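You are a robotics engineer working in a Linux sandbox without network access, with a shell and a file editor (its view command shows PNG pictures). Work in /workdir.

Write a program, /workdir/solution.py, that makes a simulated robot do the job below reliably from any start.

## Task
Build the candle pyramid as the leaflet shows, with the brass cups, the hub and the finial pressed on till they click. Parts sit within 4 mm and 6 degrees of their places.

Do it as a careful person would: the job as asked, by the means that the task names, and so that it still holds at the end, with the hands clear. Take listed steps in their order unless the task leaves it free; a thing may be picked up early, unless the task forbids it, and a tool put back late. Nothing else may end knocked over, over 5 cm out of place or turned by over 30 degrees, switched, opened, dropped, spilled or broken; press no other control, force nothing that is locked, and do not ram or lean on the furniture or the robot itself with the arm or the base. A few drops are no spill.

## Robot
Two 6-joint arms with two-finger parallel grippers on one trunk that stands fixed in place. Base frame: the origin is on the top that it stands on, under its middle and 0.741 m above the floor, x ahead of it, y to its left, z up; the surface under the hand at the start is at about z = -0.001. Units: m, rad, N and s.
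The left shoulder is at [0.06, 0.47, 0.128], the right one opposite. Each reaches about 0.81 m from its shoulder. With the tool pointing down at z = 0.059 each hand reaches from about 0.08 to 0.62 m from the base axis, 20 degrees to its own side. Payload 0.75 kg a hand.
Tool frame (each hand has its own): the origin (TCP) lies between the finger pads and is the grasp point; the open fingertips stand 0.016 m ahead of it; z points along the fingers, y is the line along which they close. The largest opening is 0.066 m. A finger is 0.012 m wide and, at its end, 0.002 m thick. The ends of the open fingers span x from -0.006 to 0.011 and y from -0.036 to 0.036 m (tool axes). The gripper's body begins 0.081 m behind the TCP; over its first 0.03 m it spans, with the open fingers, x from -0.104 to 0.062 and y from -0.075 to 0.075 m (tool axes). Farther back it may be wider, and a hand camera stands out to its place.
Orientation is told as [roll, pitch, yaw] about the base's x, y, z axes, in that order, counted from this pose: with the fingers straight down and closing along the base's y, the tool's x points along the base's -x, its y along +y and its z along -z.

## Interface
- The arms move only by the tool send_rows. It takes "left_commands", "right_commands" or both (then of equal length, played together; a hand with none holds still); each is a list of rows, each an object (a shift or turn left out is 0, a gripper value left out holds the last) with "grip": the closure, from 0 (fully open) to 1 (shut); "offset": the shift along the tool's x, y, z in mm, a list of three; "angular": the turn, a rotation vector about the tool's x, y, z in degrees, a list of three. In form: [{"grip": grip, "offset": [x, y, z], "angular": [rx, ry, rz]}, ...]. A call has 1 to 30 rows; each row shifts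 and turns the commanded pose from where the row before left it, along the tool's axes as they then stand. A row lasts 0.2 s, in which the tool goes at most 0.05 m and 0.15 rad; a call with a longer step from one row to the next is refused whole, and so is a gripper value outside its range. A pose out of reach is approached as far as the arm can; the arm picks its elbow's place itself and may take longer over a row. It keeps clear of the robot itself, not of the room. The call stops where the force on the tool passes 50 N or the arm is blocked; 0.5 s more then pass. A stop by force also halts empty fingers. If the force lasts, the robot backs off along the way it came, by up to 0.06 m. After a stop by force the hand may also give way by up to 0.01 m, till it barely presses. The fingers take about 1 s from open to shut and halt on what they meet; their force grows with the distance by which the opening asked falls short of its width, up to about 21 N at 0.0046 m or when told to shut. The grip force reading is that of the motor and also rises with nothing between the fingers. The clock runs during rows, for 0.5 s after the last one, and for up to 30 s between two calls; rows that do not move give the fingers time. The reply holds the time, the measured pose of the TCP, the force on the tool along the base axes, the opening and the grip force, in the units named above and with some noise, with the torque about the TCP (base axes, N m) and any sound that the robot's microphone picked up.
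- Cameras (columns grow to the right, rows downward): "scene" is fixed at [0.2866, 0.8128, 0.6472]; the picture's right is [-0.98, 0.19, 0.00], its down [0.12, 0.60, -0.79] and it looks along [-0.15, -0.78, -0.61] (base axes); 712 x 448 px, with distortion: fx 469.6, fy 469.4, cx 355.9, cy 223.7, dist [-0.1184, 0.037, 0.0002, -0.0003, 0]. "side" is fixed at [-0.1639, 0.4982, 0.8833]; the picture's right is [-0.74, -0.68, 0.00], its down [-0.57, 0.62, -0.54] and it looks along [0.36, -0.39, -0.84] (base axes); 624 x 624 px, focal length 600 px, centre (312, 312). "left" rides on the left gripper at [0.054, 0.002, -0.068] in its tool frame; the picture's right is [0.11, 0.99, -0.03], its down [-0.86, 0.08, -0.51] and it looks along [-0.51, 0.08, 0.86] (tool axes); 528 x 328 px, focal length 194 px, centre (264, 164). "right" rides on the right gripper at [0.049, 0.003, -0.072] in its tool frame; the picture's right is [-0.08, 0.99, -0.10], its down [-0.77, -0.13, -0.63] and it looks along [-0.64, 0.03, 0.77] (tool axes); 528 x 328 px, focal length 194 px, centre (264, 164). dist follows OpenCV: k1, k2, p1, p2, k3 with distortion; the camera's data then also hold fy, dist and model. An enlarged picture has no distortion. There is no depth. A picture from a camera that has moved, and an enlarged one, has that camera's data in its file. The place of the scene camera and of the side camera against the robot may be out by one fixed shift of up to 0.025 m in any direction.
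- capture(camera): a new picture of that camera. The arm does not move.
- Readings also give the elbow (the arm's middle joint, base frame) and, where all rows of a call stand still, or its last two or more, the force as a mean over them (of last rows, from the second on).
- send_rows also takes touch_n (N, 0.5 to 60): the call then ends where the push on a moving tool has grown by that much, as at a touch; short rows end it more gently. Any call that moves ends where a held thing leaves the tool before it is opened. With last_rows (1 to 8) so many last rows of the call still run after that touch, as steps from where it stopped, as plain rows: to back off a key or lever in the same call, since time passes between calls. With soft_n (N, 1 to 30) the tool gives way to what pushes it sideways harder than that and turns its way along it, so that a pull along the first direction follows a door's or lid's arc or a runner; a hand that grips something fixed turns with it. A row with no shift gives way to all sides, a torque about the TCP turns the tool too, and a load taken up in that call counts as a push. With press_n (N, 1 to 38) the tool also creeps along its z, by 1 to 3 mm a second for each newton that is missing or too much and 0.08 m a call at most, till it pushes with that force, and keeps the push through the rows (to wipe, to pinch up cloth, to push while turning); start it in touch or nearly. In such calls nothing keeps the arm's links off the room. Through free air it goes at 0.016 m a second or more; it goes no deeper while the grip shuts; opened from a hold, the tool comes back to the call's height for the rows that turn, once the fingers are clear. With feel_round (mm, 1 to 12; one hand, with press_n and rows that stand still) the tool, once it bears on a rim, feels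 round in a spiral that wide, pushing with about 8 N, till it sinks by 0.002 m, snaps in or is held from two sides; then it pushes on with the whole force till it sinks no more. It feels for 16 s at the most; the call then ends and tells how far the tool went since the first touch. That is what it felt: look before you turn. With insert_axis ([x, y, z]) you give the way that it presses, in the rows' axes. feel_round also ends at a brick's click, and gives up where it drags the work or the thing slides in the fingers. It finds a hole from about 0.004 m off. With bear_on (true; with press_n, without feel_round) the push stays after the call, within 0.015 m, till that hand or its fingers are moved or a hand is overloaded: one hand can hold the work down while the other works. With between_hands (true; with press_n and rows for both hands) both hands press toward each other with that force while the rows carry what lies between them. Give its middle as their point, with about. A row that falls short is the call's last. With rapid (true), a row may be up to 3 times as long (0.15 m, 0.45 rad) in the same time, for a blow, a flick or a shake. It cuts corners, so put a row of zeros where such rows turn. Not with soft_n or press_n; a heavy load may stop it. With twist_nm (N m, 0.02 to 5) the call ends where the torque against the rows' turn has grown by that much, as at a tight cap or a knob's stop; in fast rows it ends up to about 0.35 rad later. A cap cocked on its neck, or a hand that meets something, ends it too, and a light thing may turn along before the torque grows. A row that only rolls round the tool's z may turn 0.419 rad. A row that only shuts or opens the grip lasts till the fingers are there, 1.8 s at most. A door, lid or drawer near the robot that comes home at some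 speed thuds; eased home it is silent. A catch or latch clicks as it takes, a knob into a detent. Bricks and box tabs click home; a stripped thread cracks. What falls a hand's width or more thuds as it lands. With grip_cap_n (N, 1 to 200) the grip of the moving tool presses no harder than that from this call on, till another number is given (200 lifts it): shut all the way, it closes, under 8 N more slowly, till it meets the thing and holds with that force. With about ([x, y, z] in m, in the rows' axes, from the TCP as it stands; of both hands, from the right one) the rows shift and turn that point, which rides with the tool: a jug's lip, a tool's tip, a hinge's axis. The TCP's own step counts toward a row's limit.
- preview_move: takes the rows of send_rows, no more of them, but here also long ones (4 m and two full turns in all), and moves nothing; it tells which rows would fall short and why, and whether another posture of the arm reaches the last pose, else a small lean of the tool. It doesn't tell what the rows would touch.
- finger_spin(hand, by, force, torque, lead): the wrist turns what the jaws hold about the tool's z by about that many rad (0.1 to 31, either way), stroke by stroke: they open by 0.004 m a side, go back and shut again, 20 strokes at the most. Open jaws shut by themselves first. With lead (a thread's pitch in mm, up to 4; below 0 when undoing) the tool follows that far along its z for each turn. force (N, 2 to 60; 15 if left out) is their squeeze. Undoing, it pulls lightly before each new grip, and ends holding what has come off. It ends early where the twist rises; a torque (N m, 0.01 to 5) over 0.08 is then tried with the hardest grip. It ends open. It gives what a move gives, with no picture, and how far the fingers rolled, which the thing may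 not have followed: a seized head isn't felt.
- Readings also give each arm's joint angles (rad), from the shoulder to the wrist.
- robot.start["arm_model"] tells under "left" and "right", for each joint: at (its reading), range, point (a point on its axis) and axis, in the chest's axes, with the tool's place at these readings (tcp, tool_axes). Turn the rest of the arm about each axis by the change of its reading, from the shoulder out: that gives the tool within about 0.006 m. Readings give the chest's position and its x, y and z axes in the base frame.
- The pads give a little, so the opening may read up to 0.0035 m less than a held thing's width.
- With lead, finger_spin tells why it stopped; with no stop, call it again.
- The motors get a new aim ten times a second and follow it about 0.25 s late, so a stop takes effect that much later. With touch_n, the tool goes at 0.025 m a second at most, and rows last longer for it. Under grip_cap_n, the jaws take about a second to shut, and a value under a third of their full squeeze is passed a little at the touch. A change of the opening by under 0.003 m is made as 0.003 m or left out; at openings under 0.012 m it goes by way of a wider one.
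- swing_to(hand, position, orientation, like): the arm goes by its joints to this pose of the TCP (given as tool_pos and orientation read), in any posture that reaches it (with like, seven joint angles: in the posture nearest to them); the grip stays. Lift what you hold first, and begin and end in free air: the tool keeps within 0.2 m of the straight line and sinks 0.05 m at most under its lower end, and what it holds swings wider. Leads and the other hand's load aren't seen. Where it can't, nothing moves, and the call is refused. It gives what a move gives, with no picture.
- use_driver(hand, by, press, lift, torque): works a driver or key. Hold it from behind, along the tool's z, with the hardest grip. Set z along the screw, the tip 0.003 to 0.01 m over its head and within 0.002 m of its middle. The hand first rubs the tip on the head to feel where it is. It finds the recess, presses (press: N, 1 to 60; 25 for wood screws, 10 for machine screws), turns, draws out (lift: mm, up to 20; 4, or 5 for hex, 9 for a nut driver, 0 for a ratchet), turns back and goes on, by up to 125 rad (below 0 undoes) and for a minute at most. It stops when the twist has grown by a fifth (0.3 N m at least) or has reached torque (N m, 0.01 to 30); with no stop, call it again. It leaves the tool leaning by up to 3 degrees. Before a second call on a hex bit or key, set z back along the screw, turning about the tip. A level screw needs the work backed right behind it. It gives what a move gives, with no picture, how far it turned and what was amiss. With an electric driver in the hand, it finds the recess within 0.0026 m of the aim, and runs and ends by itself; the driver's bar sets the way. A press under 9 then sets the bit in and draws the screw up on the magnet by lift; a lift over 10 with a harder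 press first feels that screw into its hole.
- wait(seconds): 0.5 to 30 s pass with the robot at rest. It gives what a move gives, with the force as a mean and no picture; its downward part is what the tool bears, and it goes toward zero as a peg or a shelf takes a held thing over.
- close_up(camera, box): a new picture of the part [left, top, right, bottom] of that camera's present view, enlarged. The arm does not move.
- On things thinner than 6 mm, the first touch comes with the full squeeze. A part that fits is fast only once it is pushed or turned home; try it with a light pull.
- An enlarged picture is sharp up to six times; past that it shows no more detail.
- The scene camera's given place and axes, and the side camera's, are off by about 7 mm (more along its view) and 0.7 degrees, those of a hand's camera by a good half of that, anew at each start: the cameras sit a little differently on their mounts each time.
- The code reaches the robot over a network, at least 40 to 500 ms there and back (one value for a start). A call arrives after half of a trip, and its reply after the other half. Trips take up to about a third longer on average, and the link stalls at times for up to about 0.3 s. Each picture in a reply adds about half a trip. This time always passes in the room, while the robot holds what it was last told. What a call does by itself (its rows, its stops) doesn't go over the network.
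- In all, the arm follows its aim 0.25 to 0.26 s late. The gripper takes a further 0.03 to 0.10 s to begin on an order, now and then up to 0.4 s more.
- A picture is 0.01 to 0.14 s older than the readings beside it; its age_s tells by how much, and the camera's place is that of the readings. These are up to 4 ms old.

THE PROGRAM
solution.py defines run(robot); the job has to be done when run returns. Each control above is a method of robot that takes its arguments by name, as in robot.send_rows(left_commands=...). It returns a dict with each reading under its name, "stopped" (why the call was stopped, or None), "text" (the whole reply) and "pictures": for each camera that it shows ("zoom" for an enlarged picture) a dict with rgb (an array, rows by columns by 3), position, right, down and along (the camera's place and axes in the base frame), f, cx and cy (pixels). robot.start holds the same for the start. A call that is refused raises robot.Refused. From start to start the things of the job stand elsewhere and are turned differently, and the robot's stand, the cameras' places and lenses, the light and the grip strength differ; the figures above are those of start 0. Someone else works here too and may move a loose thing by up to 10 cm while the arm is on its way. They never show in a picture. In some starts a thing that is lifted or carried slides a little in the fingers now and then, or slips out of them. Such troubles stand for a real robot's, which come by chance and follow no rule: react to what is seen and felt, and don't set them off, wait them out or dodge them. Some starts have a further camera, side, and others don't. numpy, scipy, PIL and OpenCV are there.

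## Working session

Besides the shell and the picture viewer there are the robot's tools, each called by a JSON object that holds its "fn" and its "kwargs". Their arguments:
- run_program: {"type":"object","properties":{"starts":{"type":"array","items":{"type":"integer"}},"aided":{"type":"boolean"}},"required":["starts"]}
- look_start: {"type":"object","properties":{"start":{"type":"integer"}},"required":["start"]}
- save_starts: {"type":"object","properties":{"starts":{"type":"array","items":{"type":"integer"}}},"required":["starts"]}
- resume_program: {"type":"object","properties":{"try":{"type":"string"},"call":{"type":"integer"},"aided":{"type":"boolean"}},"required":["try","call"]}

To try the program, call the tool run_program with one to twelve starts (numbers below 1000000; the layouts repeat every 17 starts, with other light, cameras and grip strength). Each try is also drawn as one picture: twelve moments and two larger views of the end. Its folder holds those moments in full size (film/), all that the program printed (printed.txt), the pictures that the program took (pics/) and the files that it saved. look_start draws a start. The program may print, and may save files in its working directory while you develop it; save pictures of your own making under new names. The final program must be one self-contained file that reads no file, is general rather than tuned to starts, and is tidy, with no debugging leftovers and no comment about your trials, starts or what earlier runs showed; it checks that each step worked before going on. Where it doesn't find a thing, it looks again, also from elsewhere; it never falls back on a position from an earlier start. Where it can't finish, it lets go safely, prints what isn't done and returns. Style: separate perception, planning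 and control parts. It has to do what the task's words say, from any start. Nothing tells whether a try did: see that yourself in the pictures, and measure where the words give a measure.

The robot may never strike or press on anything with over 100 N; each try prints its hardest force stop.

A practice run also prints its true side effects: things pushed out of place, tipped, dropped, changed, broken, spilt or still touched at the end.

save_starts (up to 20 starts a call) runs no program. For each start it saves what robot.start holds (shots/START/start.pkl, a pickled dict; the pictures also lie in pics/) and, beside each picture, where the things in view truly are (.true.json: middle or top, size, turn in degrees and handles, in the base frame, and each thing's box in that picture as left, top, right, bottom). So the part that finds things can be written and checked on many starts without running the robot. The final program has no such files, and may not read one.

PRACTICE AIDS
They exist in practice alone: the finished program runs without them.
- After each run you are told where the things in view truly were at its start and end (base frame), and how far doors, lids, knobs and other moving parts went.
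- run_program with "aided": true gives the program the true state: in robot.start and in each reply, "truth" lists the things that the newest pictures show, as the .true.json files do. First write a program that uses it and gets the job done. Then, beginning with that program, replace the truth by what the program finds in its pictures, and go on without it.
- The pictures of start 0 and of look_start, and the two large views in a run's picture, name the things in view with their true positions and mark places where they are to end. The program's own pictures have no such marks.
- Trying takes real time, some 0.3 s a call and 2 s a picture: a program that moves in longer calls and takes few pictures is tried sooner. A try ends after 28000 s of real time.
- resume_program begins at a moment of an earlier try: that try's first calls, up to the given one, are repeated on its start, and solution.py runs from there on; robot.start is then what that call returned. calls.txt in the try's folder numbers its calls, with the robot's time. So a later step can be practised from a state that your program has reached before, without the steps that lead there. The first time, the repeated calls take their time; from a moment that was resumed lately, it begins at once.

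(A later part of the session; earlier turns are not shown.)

View /workdir/view/a.png

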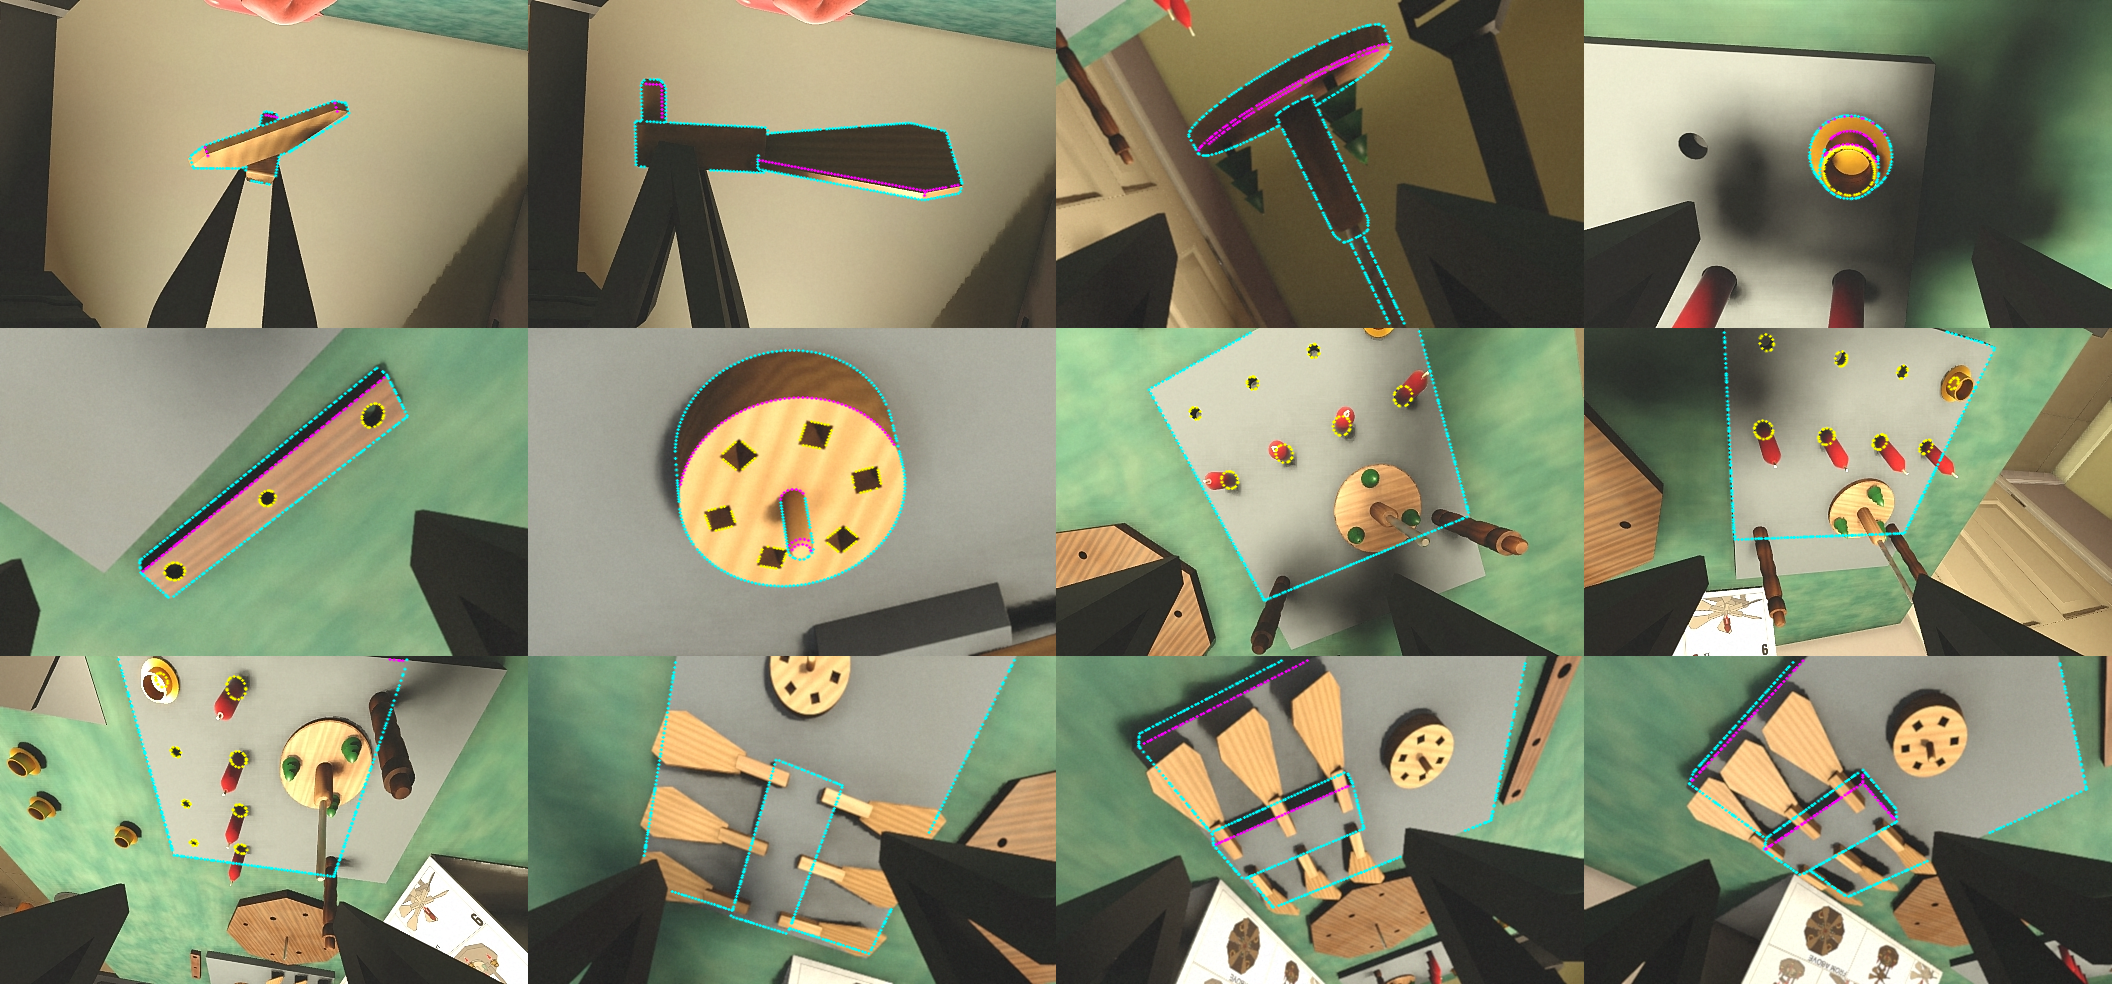

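```bash
cd /workdir && ls -la . src dev runs && wc -l src/* dev/*.py
```

```text
.:
total 56
drwxr-xr-x  9 agent agent  4096 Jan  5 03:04 .
drwxr-xr-x 22 root  root   4096 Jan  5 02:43 ..
drwxr-xr-x  2 agent agent  4096 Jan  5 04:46 dev
drwxr-xr-x  2 agent agent  4096 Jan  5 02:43 pics
drwxr-xr-x 14 agent agent  4096 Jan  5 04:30 runs
drwxr-xr-x 19 agent agent  4096 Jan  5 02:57 shots
-rw-r--r--  1 agent agent 13094 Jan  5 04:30 solution.py
drwxr-xr-x  2 agent agent  4096 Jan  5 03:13 src
drwxr-xr-x  3 agent agent  4096 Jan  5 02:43 start0
drwxr-xr-x  2 agent agent  4096 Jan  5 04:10 view

dev:
total 1364
drwxr-xr-x 2 agent agent   4096 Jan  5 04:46 .
drwxr-xr-x 9 agent agent   4096 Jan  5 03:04 ..
-rw-r--r-- 1 agent agent    465 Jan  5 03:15 an2.py
-rw-r--r-- 1 agent agent   1085 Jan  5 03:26 an3.py
-rw-r--r-- 1 agent agent   1250 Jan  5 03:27 an4.py
-rw-r--r-- 1 agent agent   1597 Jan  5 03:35 cal0.py
-rw-r--r-- 1 agent agent   2571 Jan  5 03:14 calfit.py
-rw-r--r-- 1 agent agent   3209 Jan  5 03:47 carm.py
-rw-r--r-- 1 agent agent    802 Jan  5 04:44 col.py
-rw-r--r-- 1 agent agent   1616 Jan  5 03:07 exp1.py
-rw-r--r-- 1 agent agent   1046 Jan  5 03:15 exp2.py
-rw-r--r-- 1 agent agent   1162 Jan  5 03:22 exp3.py
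-rw-r--r-- 1 agent agent   1921 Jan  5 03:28 exp4.py
-rw-r--r-- 1 agent agent   2928 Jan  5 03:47 exp5.py
-rw-r--r-- 1 agent agent   4091 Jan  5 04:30 exp6.py
-rw-r--r-- 1 agent agent   5463 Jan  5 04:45 fit0.py
-rw-r--r-- 1 agent agent 253553 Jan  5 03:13 fit_005_start2.pkl
-rw-r--r-- 1 agent agent 506990 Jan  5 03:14 fit_006_start0.pkl
-rw-r--r-- 1 agent agent 507398 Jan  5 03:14 fit_006_start3.pkl
-rw-r--r-- 1 agent agent    940 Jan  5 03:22 fric.py
-rw-r--r-- 1 agent agent    911 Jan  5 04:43 hand.py
-rw-r--r-- 1 agent agent   4197 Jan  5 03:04 kin.py
-rw-r--r-- 1 agent agent   2469 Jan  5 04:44 leaf.py
-rw-r--r-- 1 agent agent    164 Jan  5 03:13 lib.py
-rw-r--r-- 1 agent agent   1094 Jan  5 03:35 mkcal.py
-rw-r--r-- 1 agent agent   1534 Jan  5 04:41 pf1.py
-rw-r--r-- 1 agent agent   2286 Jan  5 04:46 pf2.py
-rw-r--r-- 1 agent agent   3131 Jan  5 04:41 pfit.py
-rw-r--r-- 1 agent agent   1011 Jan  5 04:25 prof.py
-rw-r--r-- 1 agent agent    677 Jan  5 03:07 rect.py
-rw-r--r-- 1 agent agent    751 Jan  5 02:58 sheet.py
-rw-r--r-- 1 agent agent    634 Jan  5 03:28 t.py

runs:
total 56
drwxr-xr-x 14 agent agent 4096 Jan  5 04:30 .
drwxr-xr-x  9 agent agent 4096 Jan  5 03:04 ..
drwxr-xr-x  3 agent agent 4096 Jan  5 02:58 002_start1
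drwxr-xr-x  4 agent agent 4096 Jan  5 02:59 003_start0
drwxr-xr-x  4 agent agent 4096 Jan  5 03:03 004_start0
drwxr-xr-x  4 agent agent 4096 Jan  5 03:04 005_start0
drwxr-xr-x  4 agent agent 4096 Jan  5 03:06 005_start2
drwxr-xr-x  4 agent agent 4096 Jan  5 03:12 006_start0
drwxr-xr-x  4 agent agent 4096 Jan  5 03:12 006_start3
drwxr-xr-x  4 agent agent 4096 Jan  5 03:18 007_start3
drwxr-xr-x  4 agent agent 4096 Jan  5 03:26 008_start3
drwxr-xr-x  4 agent agent 4096 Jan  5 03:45 009_start0
drwxr-xr-x  4 agent agent 4096 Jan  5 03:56 010_start0
drwxr-xr-x  4 agent agent 4096 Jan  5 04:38 011_start0

src:
total 24
drwxr-xr-x 2 agent agent 4096 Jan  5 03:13 .
drwxr-xr-x 9 agent agent 4096 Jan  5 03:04 ..
-rw-r--r-- 1 agent agent 3109 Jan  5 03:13 a_geometry.py
-rw-r--r-- 1 agent agent 8931 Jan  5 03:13 b_solids.py
  112 src/a_geometry.py
  181 src/b_solids.py
    9 dev/an2.py
   21 dev/an3.py
   20 dev/an4.py
    3 dev/cal0.py
   38 dev/calfit.py
   58 dev/carm.py
   12 dev/col.py
   31 dev/exp1.py
   18 dev/exp2.py
   18 dev/exp3.py
   29 dev/exp4.py
   41 dev/exp5.py
   58 dev/exp6.py
   91 dev/fit0.py
   21 dev/fric.py
   10 dev/hand.py
   88 dev/kin.py
   27 dev/leaf.py
    3 dev/lib.py
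   14 dev/mkcal.py
   19 dev/pf1.py
   24 dev/pf2.py
   52 dev/pfit.py
   16 dev/prof.py
   11 dev/rect.py
   14 dev/sheet.py
    7 dev/t.py
 1046 total
```

```bash
cd /workdir && cat src/*.py
```

```text
import itertools
import math

import cv2
import numpy as np
from scipy.spatial import ConvexHull
from scipy.spatial.transform import Rotation

MM = 0.001
DEG = math.pi / 180
UP = np.array([0.0, 0.0, 1.0])
norm = np.linalg.norm


# ======================================================================================
# Geometry
# ======================================================================================

def skew(v):
    return np.array([[0, -v[2], v[1]], [v[2], 0, -v[0]], [-v[1], v[0], 0]], float)


def turn(vector):
    """The pose that turns by a rotation vector."""
    result, angle = np.eye(4), norm(vector)
    if angle > 1e-12:
        k = skew(vector) / angle
        result[:3, :3] += math.sin(angle) * k + (1 - math.cos(angle)) * k @ k
    return result


def turn_x(angle):
    c, s = math.cos(angle), math.sin(angle)
    return np.array([[1, 0, 0, 0], [0, c, -s, 0], [0, s, c, 0], [0, 0, 0, 1.0]])


def turn_y(angle):
    c, s = math.cos(angle), math.sin(angle)
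    return np.array([[c, 0, s, 0], [0, 1, 0, 0], [-s, 0, c, 0], [0, 0, 0, 1.0]])


def turn_z(angle):
    c, s = math.cos(angle), math.sin(angle)
    return np.array([[c, -s, 0, 0], [s, c, 0, 0], [0, 0, 1, 0], [0, 0, 0, 1.0]])


def shift(x, y, z):
    return np.array([[1, 0, 0, x], [0, 1, 0, y], [0, 0, 1, z], [0, 0, 0, 1.0]])


def nudge(twist):
    """The pose for a small motion: three shifts, then a rotation vector."""
    result = turn(twist[3:])
    result[:3, 3] = twist[:3]
    return result


def twist_of(pose):
    r = pose[:3, :3]
    axis = np.array([r[2, 1] - r[1, 2], r[0, 2] - r[2, 0], r[1, 0] - r[0, 1]]) / 2
    sine, cosine = norm(axis), (r[0, 0] + r[1, 1] + r[2, 2] - 1) / 2
    if cosine < -0.99:
        axis = Rotation.from_matrix(r).as_rotvec()
    elif sine > 1e-12:
        axis *= math.atan2(sine, cosine) / sine
    return np.concatenate([pose[:3, 3], axis])


def inverse(pose):
    result = np.eye(4)
    result[:3, :3] = pose[:3, :3].T
    result[:3, 3] = -pose[:3, 3] @ pose[:3, :3]
    return result


def apply(pose, points):
    return points @ pose[:3, :3].T + pose[:3, 3]


def adjoint(pose):
    """Carries a small motion from the pose's own frame into the outer frame."""
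    result = np.zeros((6, 6))
    result[:3, :3] = result[3:, 3:] = pose[:3, :3]
    result[:3, 3:] = skew(pose[:3, 3]) @ pose[:3, :3]
    return result


def unit(v):
    return v / (norm(v, axis=-1, keepdims=True) + 1e-12)


def angle_between(a, b):
    return math.acos(min(1.0, max(-1.0, float(unit(a) @ unit(b)))))


def turn_onto(a, b):
    """The shortest turn that brings direction a onto direction b."""
    return turn(unit(skew(a) @ b) * angle_between(a, b))


def about(point, rotation):
    return shift(*point) @ rotation @ shift(*-np.asarray(point))


def wrap(angle, period=2 * math.pi):
    return (angle + period / 2) % period - period / 2


def spread(a, b, step):
    """Evenly spaced points between a and b, without the ends."""
    count = max(1, int(round(norm(np.subtract(b, a)) / step)))
    return np.asarray(a) + np.outer((np.arange(count) + 0.5) / count, np.subtract(b, a))


# ======================================================================================
# Solids. Measures are in mm. An edge sample is a row of point, tangent and the normals
# of the two faces that meet there.
# ======================================================================================

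def ring_samples(centre, radius, first, second, step):
    count = max(12, int(2 * math.pi * radius / step))
    angles = np.arange(count) * 2 * math.pi / count
    out = np.stack([np.cos(angles), np.sin(angles), np.zeros(count)], 1)
    return np.hstack([centre + radius * out, np.cross(UP, out),
                      first[0] * out + first[1] * UP, second[0] * out + second[1] * UP])


def line_samples(a, b, first, second, step):
    points = spread(a, b, step)
    return np.hstack([points, np.tile(np.r_[unit(b - a), first, second], (len(points), 1))])


class Turned:
    """A round solid, given by its (radius, height) profile from the bottom up."""

    def __init__(self, profile, colour, at=(0, 0), step=1.0):
        self.colour, self.at = colour, np.array([*at, 0.0])
        self.profile = np.array([(0, profile[0][1]), *profile, (0, profile[-1][1])], float)
        self.run = np.diff(self.profile, axis=0)
        normals = unit(self.run[:, ::-1] * [1, -1])
        self.edges = np.vstack([np.zeros((0, 12))] + [
            ring_samples(self.at + z * UP, r, below, above, step)
            for (r, z), below, above in zip(self.profile[1:], normals, normals[1:])
            if r > 1 and below @ above < 0.85])
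        self.flank = np.array([(*point, *n) for a, b, n in zip(self.profile, self.profile[1:], normals)
                               if n[0] > 0.2 for point in spread(a, b, step)])

    def outline(self, eye):
        x, y, height = eye - self.at
        r, z, out, rise = self.flank.T
        cosine = (r - rise / out * (height - z)) / (math.hypot(x, y) + 1e-9)
        r, z, out, rise, cosine = (np.tile(v[abs(cosine) < 1], 2) for v in (r, z, out, rise, cosine))
        angles = math.atan2(y, x) + np.arccos(cosine) * np.repeat([1, -1], len(r) // 2)
        c, s = np.cos(angles), np.sin(angles)
        sides = np.stack([r * c + self.at[0], r * s + self.at[1], z, -rise * c, -rise * s, out,
                          out * c, out * s, rise, out * c, out * s, rise], 1)
        return np.vstack([self.edges, sides])

    def hides(self, points, eye, margin):
        tall = self.run[:, 1] > 1e-6
        (r0, z0), (dr, dz) = self.profile[:-1][tall].T, self.run[tall].T
        start, ray = points - self.at, eye - points
        rise = np.where(abs(ray[:, 2:]) < 1e-6, 1e-6, ray[:, 2:])
        enter, leave = (z0 - margin - start[:, 2:]) / rise, (z0 + dz + margin - start[:, 2:]) / rise
        low, high = np.maximum(np.minimum(enter, leave), 0), np.minimum(np.maximum(enter, leave), 1)
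        radius, growth = r0 + margin + dr / dz * (start[:, 2:] - z0), dr / dz * rise
        a = (ray[:, :2] ** 2).sum(1)[:, None] - growth ** 2
        b = (ray[:, :2] * start[:, :2]).sum(1)[:, None] - radius * growth
        c = (start[:, :2] ** 2).sum(1)[:, None] - radius ** 2
        nearest = np.clip(-b / np.maximum(a, 1e-9), low, high)
        inside = np.minimum.reduce([(a * t + 2 * b) * t + c for t in (low, high, nearest)]) < 0
        return (inside & (low < high)).any(1)

    def distance(self, points):
        local = points - self.at
        r, z = np.hypot(local[:, 0], local[:, 1]), local[:, 2]
        dr, dz = r[:, None] - self.profile[:-1, 0], z[:, None] - self.profile[:-1, 1]
        t = np.clip((dr * self.run[:, 0] + dz * self.run[:, 1]) / ((self.run ** 2).sum(1) + 1e-9), 0, 1)
        gap = np.sqrt(((dr - t * self.run[:, 0]) ** 2 + (dz - t * self.run[:, 1]) ** 2).min(1))
        inside = r < np.interp(z, self.profile[1:-1, 1], self.profile[1:-1, 0], -1, -1)
        return np.where(inside, -gap, gap)

    def skin(self, step):
        corners = self.profile[1:-1]
        levels = [corners] + [spread(a, b, step) for a, b in zip(corners, corners[1:]) if norm(b - a) > step]
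        return np.vstack([ring_samples(self.at + z * UP, r, (0, 0), (0, 0), step)[:, :3]
                          for r, z in np.vstack(levels)])


class Block:
    """A convex solid, given by its corners."""

    def __init__(self, corners, colour, step=1.0):
        self.colour, self.corners = colour, np.array(corners, float)
        hull = ConvexHull(self.corners)
        self.faces = np.unique(hull.equations.round(5), axis=0)
        normals = hull.equations[:, :3]
        self.lines = [(*self.corners[np.delete(hull.simplices[i], k)], normals[i], normals[j])
                      for i, others in enumerate(hull.neighbors) for k, j in enumerate(others)
                      if j > i and normals[i] @ normals[j] < 0.9999]
        self.edges = np.vstack([line_samples(*line, step) for line in self.lines])

    def outline(self, eye):
        return self.edges

    def hides(self, points, eye, margin):
        height = points @ self.faces[:, :3].T + self.faces[:, 3] - margin
        slope = (eye - points) @ self.faces[:, :3].T
        slope[abs(slope) < 1e-9] = 1e-9
        crossing = -height / slope
        return np.where(slope < 0, crossing, 0).max(1, initial=0) < np.where(slope > 0, crossing, 1).min(1, initial=1)

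    def distance(self, points):
        return (points @ self.faces[:, :3].T + self.faces[:, 3]).max(1)

    def skin(self, step):
        return np.vstack([self.corners] + [spread(a, b, step) for a, b, _, _ in self.lines if norm(b - a) > step])


def box(xs, ys, zs, colour, step=1.0):
    return Block(list(itertools.product(xs, ys, zs)), colour, step)


def round_hole(x, y, z, radius, facing=1):
    return ring_samples(np.array([x, y, z], float), radius, (0, facing), (-1, 0), 0.8)


def square_hole(pose, half):
    corners = apply(pose, np.array([(1, 1, 0), (-1, 1, 0), (-1, -1, 0), (1, -1, 0)]) * float(half))
    return np.vstack([line_samples(a, b, UP, unit(pose[:3, 3] - (a + b) / 2), 0.8)[1:-1]
                      for a, b in zip(corners, np.roll(corners, -1, 0))])


RIM, CREASE, HOLE = range(3)


class Shape:
    """Solids and hole mouths that move as one."""

    def __init__(self, solids, holes=()):
        self.solids = solids
        self.holes = np.vstack([np.zeros((0, 12)), *holes])
        self.skin = thinned(np.vstack([solid.skin(5.0) for solid in solids]), 2.0)
        self.centre = (self.skin.min(0) + self.skin.max(0)) / 2
        self.radius = norm(self.skin - self.centre, axis=1).max()

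    def hides(self, points, eye, margin):
        """Which points the shape hides from the eye."""
        hidden = np.zeros(len(points), bool)
        ray, offset = eye - points, self.centre - points
        t = np.clip((ray * offset).sum(1) / (ray ** 2).sum(1), 0, 1)
        near = np.flatnonzero(norm(offset - t[:, None] * ray, axis=1) < self.radius + margin + 1)
        if len(near):
            for solid in self.solids:
                hidden[near] |= solid.hides(points[near], eye, margin)
        return hidden

    def distance(self, points):
        return np.minimum.reduce([solid.distance(points) for solid in self.solids])

    def edges(self, eye, spacing):
        """The edges seen from the eye, no denser than the angle `spacing`.

        Gives points, the outward normals of their planes of sight, kinds and colours.
        """
        groups = [solid.outline(eye) for solid in self.solids] + [self.holes]
        colours = np.repeat([solid.colour for solid in self.solids] + [self.solids[0].colour],
                            [len(group) for group in groups])
        rows = np.vstack(groups)
        sight = unit(eye - rows[:, :3])
        first, second = (sight * rows[:, 6:9]).sum(1), (sight * rows[:, 9:]).sum(1)
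        bend = (rows[:, 6:9] * rows[:, 9:]).sum(1)
        kinds = np.where(np.minimum(first, second) > 1e-4, CREASE, RIM)
        kinds[len(rows) - len(self.holes):] = HOLE
        normals = np.cross(sight, rows[:, 3:6])
        seen = np.where(kinds == HOLE, first > 0.15, np.maximum(first, second) > -1e-4)
        seen &= ((kinds != CREASE) | ((bend < 0.85) & (np.minimum(first, second) > 0.12)))
        keep = np.flatnonzero(seen & (norm(normals, axis=1) > 0.1))
        outward = np.where((kinds == HOLE)[:, None], rows[:, 9:], rows[:, 6:9] + rows[:, 9:])
        normals = unit(normals) * np.where((normals * outward).sum(1) < 0, -1, 1)[:, None]
        keep = keep[~self.hides(rows[keep, :3] + 0.3 * sight[keep], eye, -0.04)]
        keep = keep[np.argsort(kinds[keep] == CREASE, kind="stable")]
        keep = keep[first_in_cells(sight[keep], spacing)]
        return rows[keep, :3], normals[keep], kinds[keep], colours[keep]


def first_in_cells(points, size):
    cells = np.floor(points / size).astype(np.int64) @ np.array([1, 1 << 16, 1 << 32])
    return np.sort(np.unique(cells, return_index=True)[1])


def thinned(points, size):
    return points[first_in_cells(points, size)]
```

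```bash
cd /workdir && cat dev/kin.py dev/carm.py
```

```text
import numpy as np, pickle
from scipy.spatial.transform import Rotation as Ro
np.set_printoptions(precision=4,suppress=True,linewidth=200)
R0=np.diag([-1.,1,-1])
def rot(v): return Ro.from_rotvec(v).as_matrix()
def rx(a): return rot([a,0,0])
def ry(a): return rot([0,a,0])
def rz(a): return rot([0,0,a])
def lg(R): return Ro.from_matrix(R).as_rotvec()
def pose(R=np.eye(3),p=(0,0,0)):
    T=np.eye(4);T[:3,:3]=R;T[:3,3]=p;return T
inv=np.linalg.inv
SH={'left':np.array([0.06,0.47,0.128]),'right':np.array([0.06,-0.47,0.128])}
SG={'left':np.array([-1,1,1,-1,1,-1.]),'right':np.ones(6)}
LT=0.1997
def frames(h,q):
    T=pose(rz(q[0]),SH[h]);F=[T]
    T=T@pose(ry(q[1]));F.append(T)
    T=T@pose(ry(q[2]),[0.0596,0,0.3]);F.append(T)
    T=T@pose(rz(q[3]),[0,0,0.2]);F.append(T)
    T=T@pose(ry(q[4]),[0,0,0.1]);F.append(T)
    T=T@pose(rz(q[5]),[0,0,LT]);F.append(T)
    return F
def fk(h,q): return frames(h,q)[-1]
def ik(h,T,near=None):
    w=T[:3,3]-LT*T[:3,2]-SH[h]
    q0=np.arctan2(w[1],w[0]); r=np.hypot(w[0],w[1]); d=np.linalg.norm(w)
    a=np.hypot(.0596,.3);b=.3;off=np.arctan2(.0596,.3)
    if d>a+b-1e-3: return None
    q1=np.arctan2(r,w[2])-np.arccos((a*a+d*d-b*b)/(2*a*d))-off
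    q2=np.pi-np.arccos((a*a+b*b-d*d)/(2*a*b))+off
    M=(rz(q0)@ry(q1+q2)).T@T[:3,:3]
    q4=np.arccos(np.clip(M[2,2],-1,1));q3=np.arctan2(M[1,2],M[0,2]);q5=np.arctan2(M[2,1],-M[2,0])
    return np.array([q0,q1,q2,q3,q4,q5])
def rd_pose(r,h): return pose(Ro.from_euler('xyz',r[h+'_orientation']).as_matrix()@R0,r[h+'_tool_pos'])
def rd_q(r,h): return np.delete(r[h+'_joint angles'],2)*SG[h]
def rpy(T): return Ro.from_matrix(T[:3,:3]@R0).as_euler('xyz')
def cam_pose(p):
    U,_,V=np.linalg.svd(np.array([p['right'],p['down'],p['along']]).T); return pose(U@V,p['position'])
class Log:
    def __init__(s,robot):
        s.r=robot;s.start=robot.start;s.Refused=robot.Refused;s.f=open('log.pkl','wb');s.put('start',{},robot.start)
    def put(s,n,k,r):
        r=dict(r);r['pictures']={c:{a:b for a,b in p.items() if a!='rgb'} for c,p in r.get('pictures',{}).items()}
        pickle.dump((n,k,r),s.f);s.f.flush()
    def note(s,k): pickle.dump(('note',k,{'pictures':{}}),s.f)
    def __getattr__(s,n):
        def f(**k):
            r=getattr(s.r,n)(**k);s.put(n,k,r);return r
        return f
class Arm:
    def __init__(s,robot,h): s.r=robot;s.h=h;s.cmd=rd_pose(robot.start,h);s.last=robot.start
    def swing(s,T):
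        s.last=s.r.swing_to(hand=s.h,position=T[:3,3].tolist(),orientation=rpy(T).tolist(),like=np.insert(ik(s.h,T)*SG[s.h],2,0).tolist());s.cmd=T.copy();s.r.note(dict(h=s.h,cmd=s.cmd));return s.last
    def rows(s,Ts,grip=None,**k):
        rows=[]
        for T in Ts:
            D=inv(s.cmd)@T;s.cmd=T.copy()
            rows.append({'offset':(D[:3,3]*1000).tolist(),'angular':np.degrees(lg(D[:3,:3])).tolist()})
            if grip is not None: rows[-1]['grip']=grip
        for i in range(0,len(rows),30):
            s.last=s.r.send_rows(**{s.h+'_commands':rows[i:i+30]},**k)
        s.r.note(dict(h=s.h,cmd=s.cmd))
        return s.last
    def line(s,T,**k):
        d=T[:3,3]-s.cmd[:3,3];w=lg(s.cmd[:3,:3].T@T[:3,:3])
        n=int(max(np.linalg.norm(d)/.04,np.linalg.norm(w)/.14))+1
        return s.rows([pose(s.cmd[:3,:3]@rot(w*i/n),s.cmd[:3,3]+d*i/n) for i in range(1,n+1)]+[T],**k)
    def joint(s,T,**k):
        a=ik(s.h,s.cmd);b=ik(s.h,T);n=2
        while True:
            Ts=[fk(s.h,a+(b-a)*i/n) for i in range(n+1)]
            if all(np.linalg.norm((inv(A)@B)[:3,3])<.045 and np.linalg.norm(lg((inv(A)@B)[:3,:3]))<.145 for A,B in zip(Ts,Ts[1:])):break
            n+=2
        return s.rows(Ts[1:]+[T],**k)
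def load(run):
    import glob
    L=[];f=open(glob.glob(run+'/**/log.pkl',recursive=True)[0],'rb')
    while True:
        try:L.append(pickle.load(f))
        except EOFError:break
    files=sorted([x for x in glob.glob(run+'/pics/*.png')],key=lambda x:int(x.split('/')[-1].split('_')[0]))
    n0=files[0].split('/')[-1].split('_')[0]
    k=0
    for c,p in L[0][2]['pictures'].items(): p['file']=f'{run}/pics/{n0}_{c}.png';k+=1
    for n,kw,r in L[1:]:
        for c,p in r['pictures'].items(): p['file']=files[k] if k<len(files) else None;k+=1
    return L
def sag(q):
    a=q[1];b=q[1]+q[2];t=np.sin(b)*np.cos(q[4])+np.cos(b)*np.cos(q[3])*np.sin(q[4])
    e=3.4*np.sin(b)+.67*t;s=e+5.8*np.sin(a)+1.0*np.cos(a)
    return -.0033*np.array([0,s,e,0,0,0])
LEAD=np.array([4.5,11,8,2,2,5])*1e-3
class CArm(Arm):
    def __init__(s,robot,h,off,M,W): Arm.__init__(s,robot,h);s.W=np.array(W);s.off=np.array(off);s.M=np.array(M)
    def rows(s,Ts,grip=None,**k):
        rows=[]
        for T in Ts:
            D=inv(s.cmd)@T;o=np.round(D[:3,3]*1000,1);a=np.round(np.degrees(lg(D[:3,:3])),2);s.cmd=s.cmd@pose(rot(np.radians(a)),o/1000)
            rows.append({'offset':o.tolist(),'angular':a.tolist()})
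            if grip is not None: rows[-1]['grip']=grip
        for i in range(0,len(rows),30):
            s.last=s.r.send_rows(**{s.h+'_commands':rows[i:i+30]},**k)
            if s.last['stopped']: print('STOP',s.last['stopped']);s.cmd=rd_pose(s.last,s.h);break
        s.r.note(dict(h=s.h,cmd=s.cmd))
        return s.last
    def q(s): return ik(s.h,rd_pose(s.last,s.h))+s.off
    def T(s): return s.W@fk(s.h,s.q())
    def ik(s,T): return ik(s.h,inv(s.W)@T)
    def qs(s,Q,**k):
        prev=s.q();C=[ik(s.h,s.cmd)]
        for q in Q:
            C.append(q-s.off+sag(q)+LEAD*np.clip((q-prev)/.001,-1,1));prev=q
        Ts=[]
        for a,b in zip(C,C[1:]):
            D=inv(fk(s.h,a))@fk(s.h,b);n=int(max(np.linalg.norm(D[:3,3])/.04,np.linalg.norm(lg(D[:3,:3]))/.13))+1
            Ts+=[fk(s.h,a+(b-a)*i/n) for i in range(1,n+1)]
        return s.rows(Ts,**k)
    def go(s,T,**k):
        a=s.q();b=s.ik(T);n=int(abs(b-a).max()/.07)+1
        return s.qs([a+(b-a)*i/n for i in range(1,n+1)],**k)
    def lin(s,T,step=.01,**k):
        A=s.T();d=T[:3,3]-A[:3,3];w=lg(A[:3,:3].T@T[:3,:3]);n=int(max(np.linalg.norm(d)/step,np.linalg.norm(w)/.1))+1
        return s.qs([s.ik(pose(A[:3,:3]@rot(w*i/n),A[:3,3]+d*i/n)) for i in range(1,n+1)],**k)
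    def settle(s,T,tol=.0007):
        E=[]
        for i in range(5):
            e=s.T()[:3,3]-T[:3,3];E.append((e*1000).round(1).tolist())
            if np.linalg.norm(e[:2])<tol and abs(e[2])<2*tol: break
            s.qs([s.ik(T)])
        print('settle',len(E),E[-1])
    def grip(s,g,**k):
        r=s.rows([s.cmd]*2,grip=g,**k);print('gap',r[s.h+'_finger_gap'],r[s.h+'_gripper_force']);return r
    def zoom(s,P,z):
        p=s.r.start['pictures'][s.h];Q=inv(s.T()@s.M)@np.r_[P,1];u=Q[:2]/Q[2]*p['f']+[264,164];hw=np.array([264,164])/z
        u=np.clip(u,hw,[528,328]-hw);return s.r.close_up(camera=s.h,box=[int(v) for v in np.r_[u-hw,u+hw]])
    def look(s,eye,P):
        best=None
        for roll in np.arange(0,6.28,.1):
            z=(P-eye)/np.linalg.norm(P-eye);x=np.cross(z,[.01,0,1]);x/=np.linalg.norm(x)
            T=pose(np.array([x,np.cross(z,x),z]).T@rz(roll)@rx(-.33),eye)@inv(s.M);q=s.ik(T)
            if q is None or abs(q[5])>2.9 or not .3<q[4]<2.1 or abs(q[3])>2.5 or q[2]<.45: continue
            c=T[2,2]*-1+.2*abs(q[3])+.05*abs(q[5])+(2*T[2,2] if eye[2]>.17 else 0)
            if min((T@[x,y,z,1])[2] for x,y,z in((0,.035,.016),(0,-.035,.016),(-.11,0,-.11),(0,.075,-.08),(0,-.075,-.08)))<.17: continue
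            if best is None or c<best[0]: best=c,T
```

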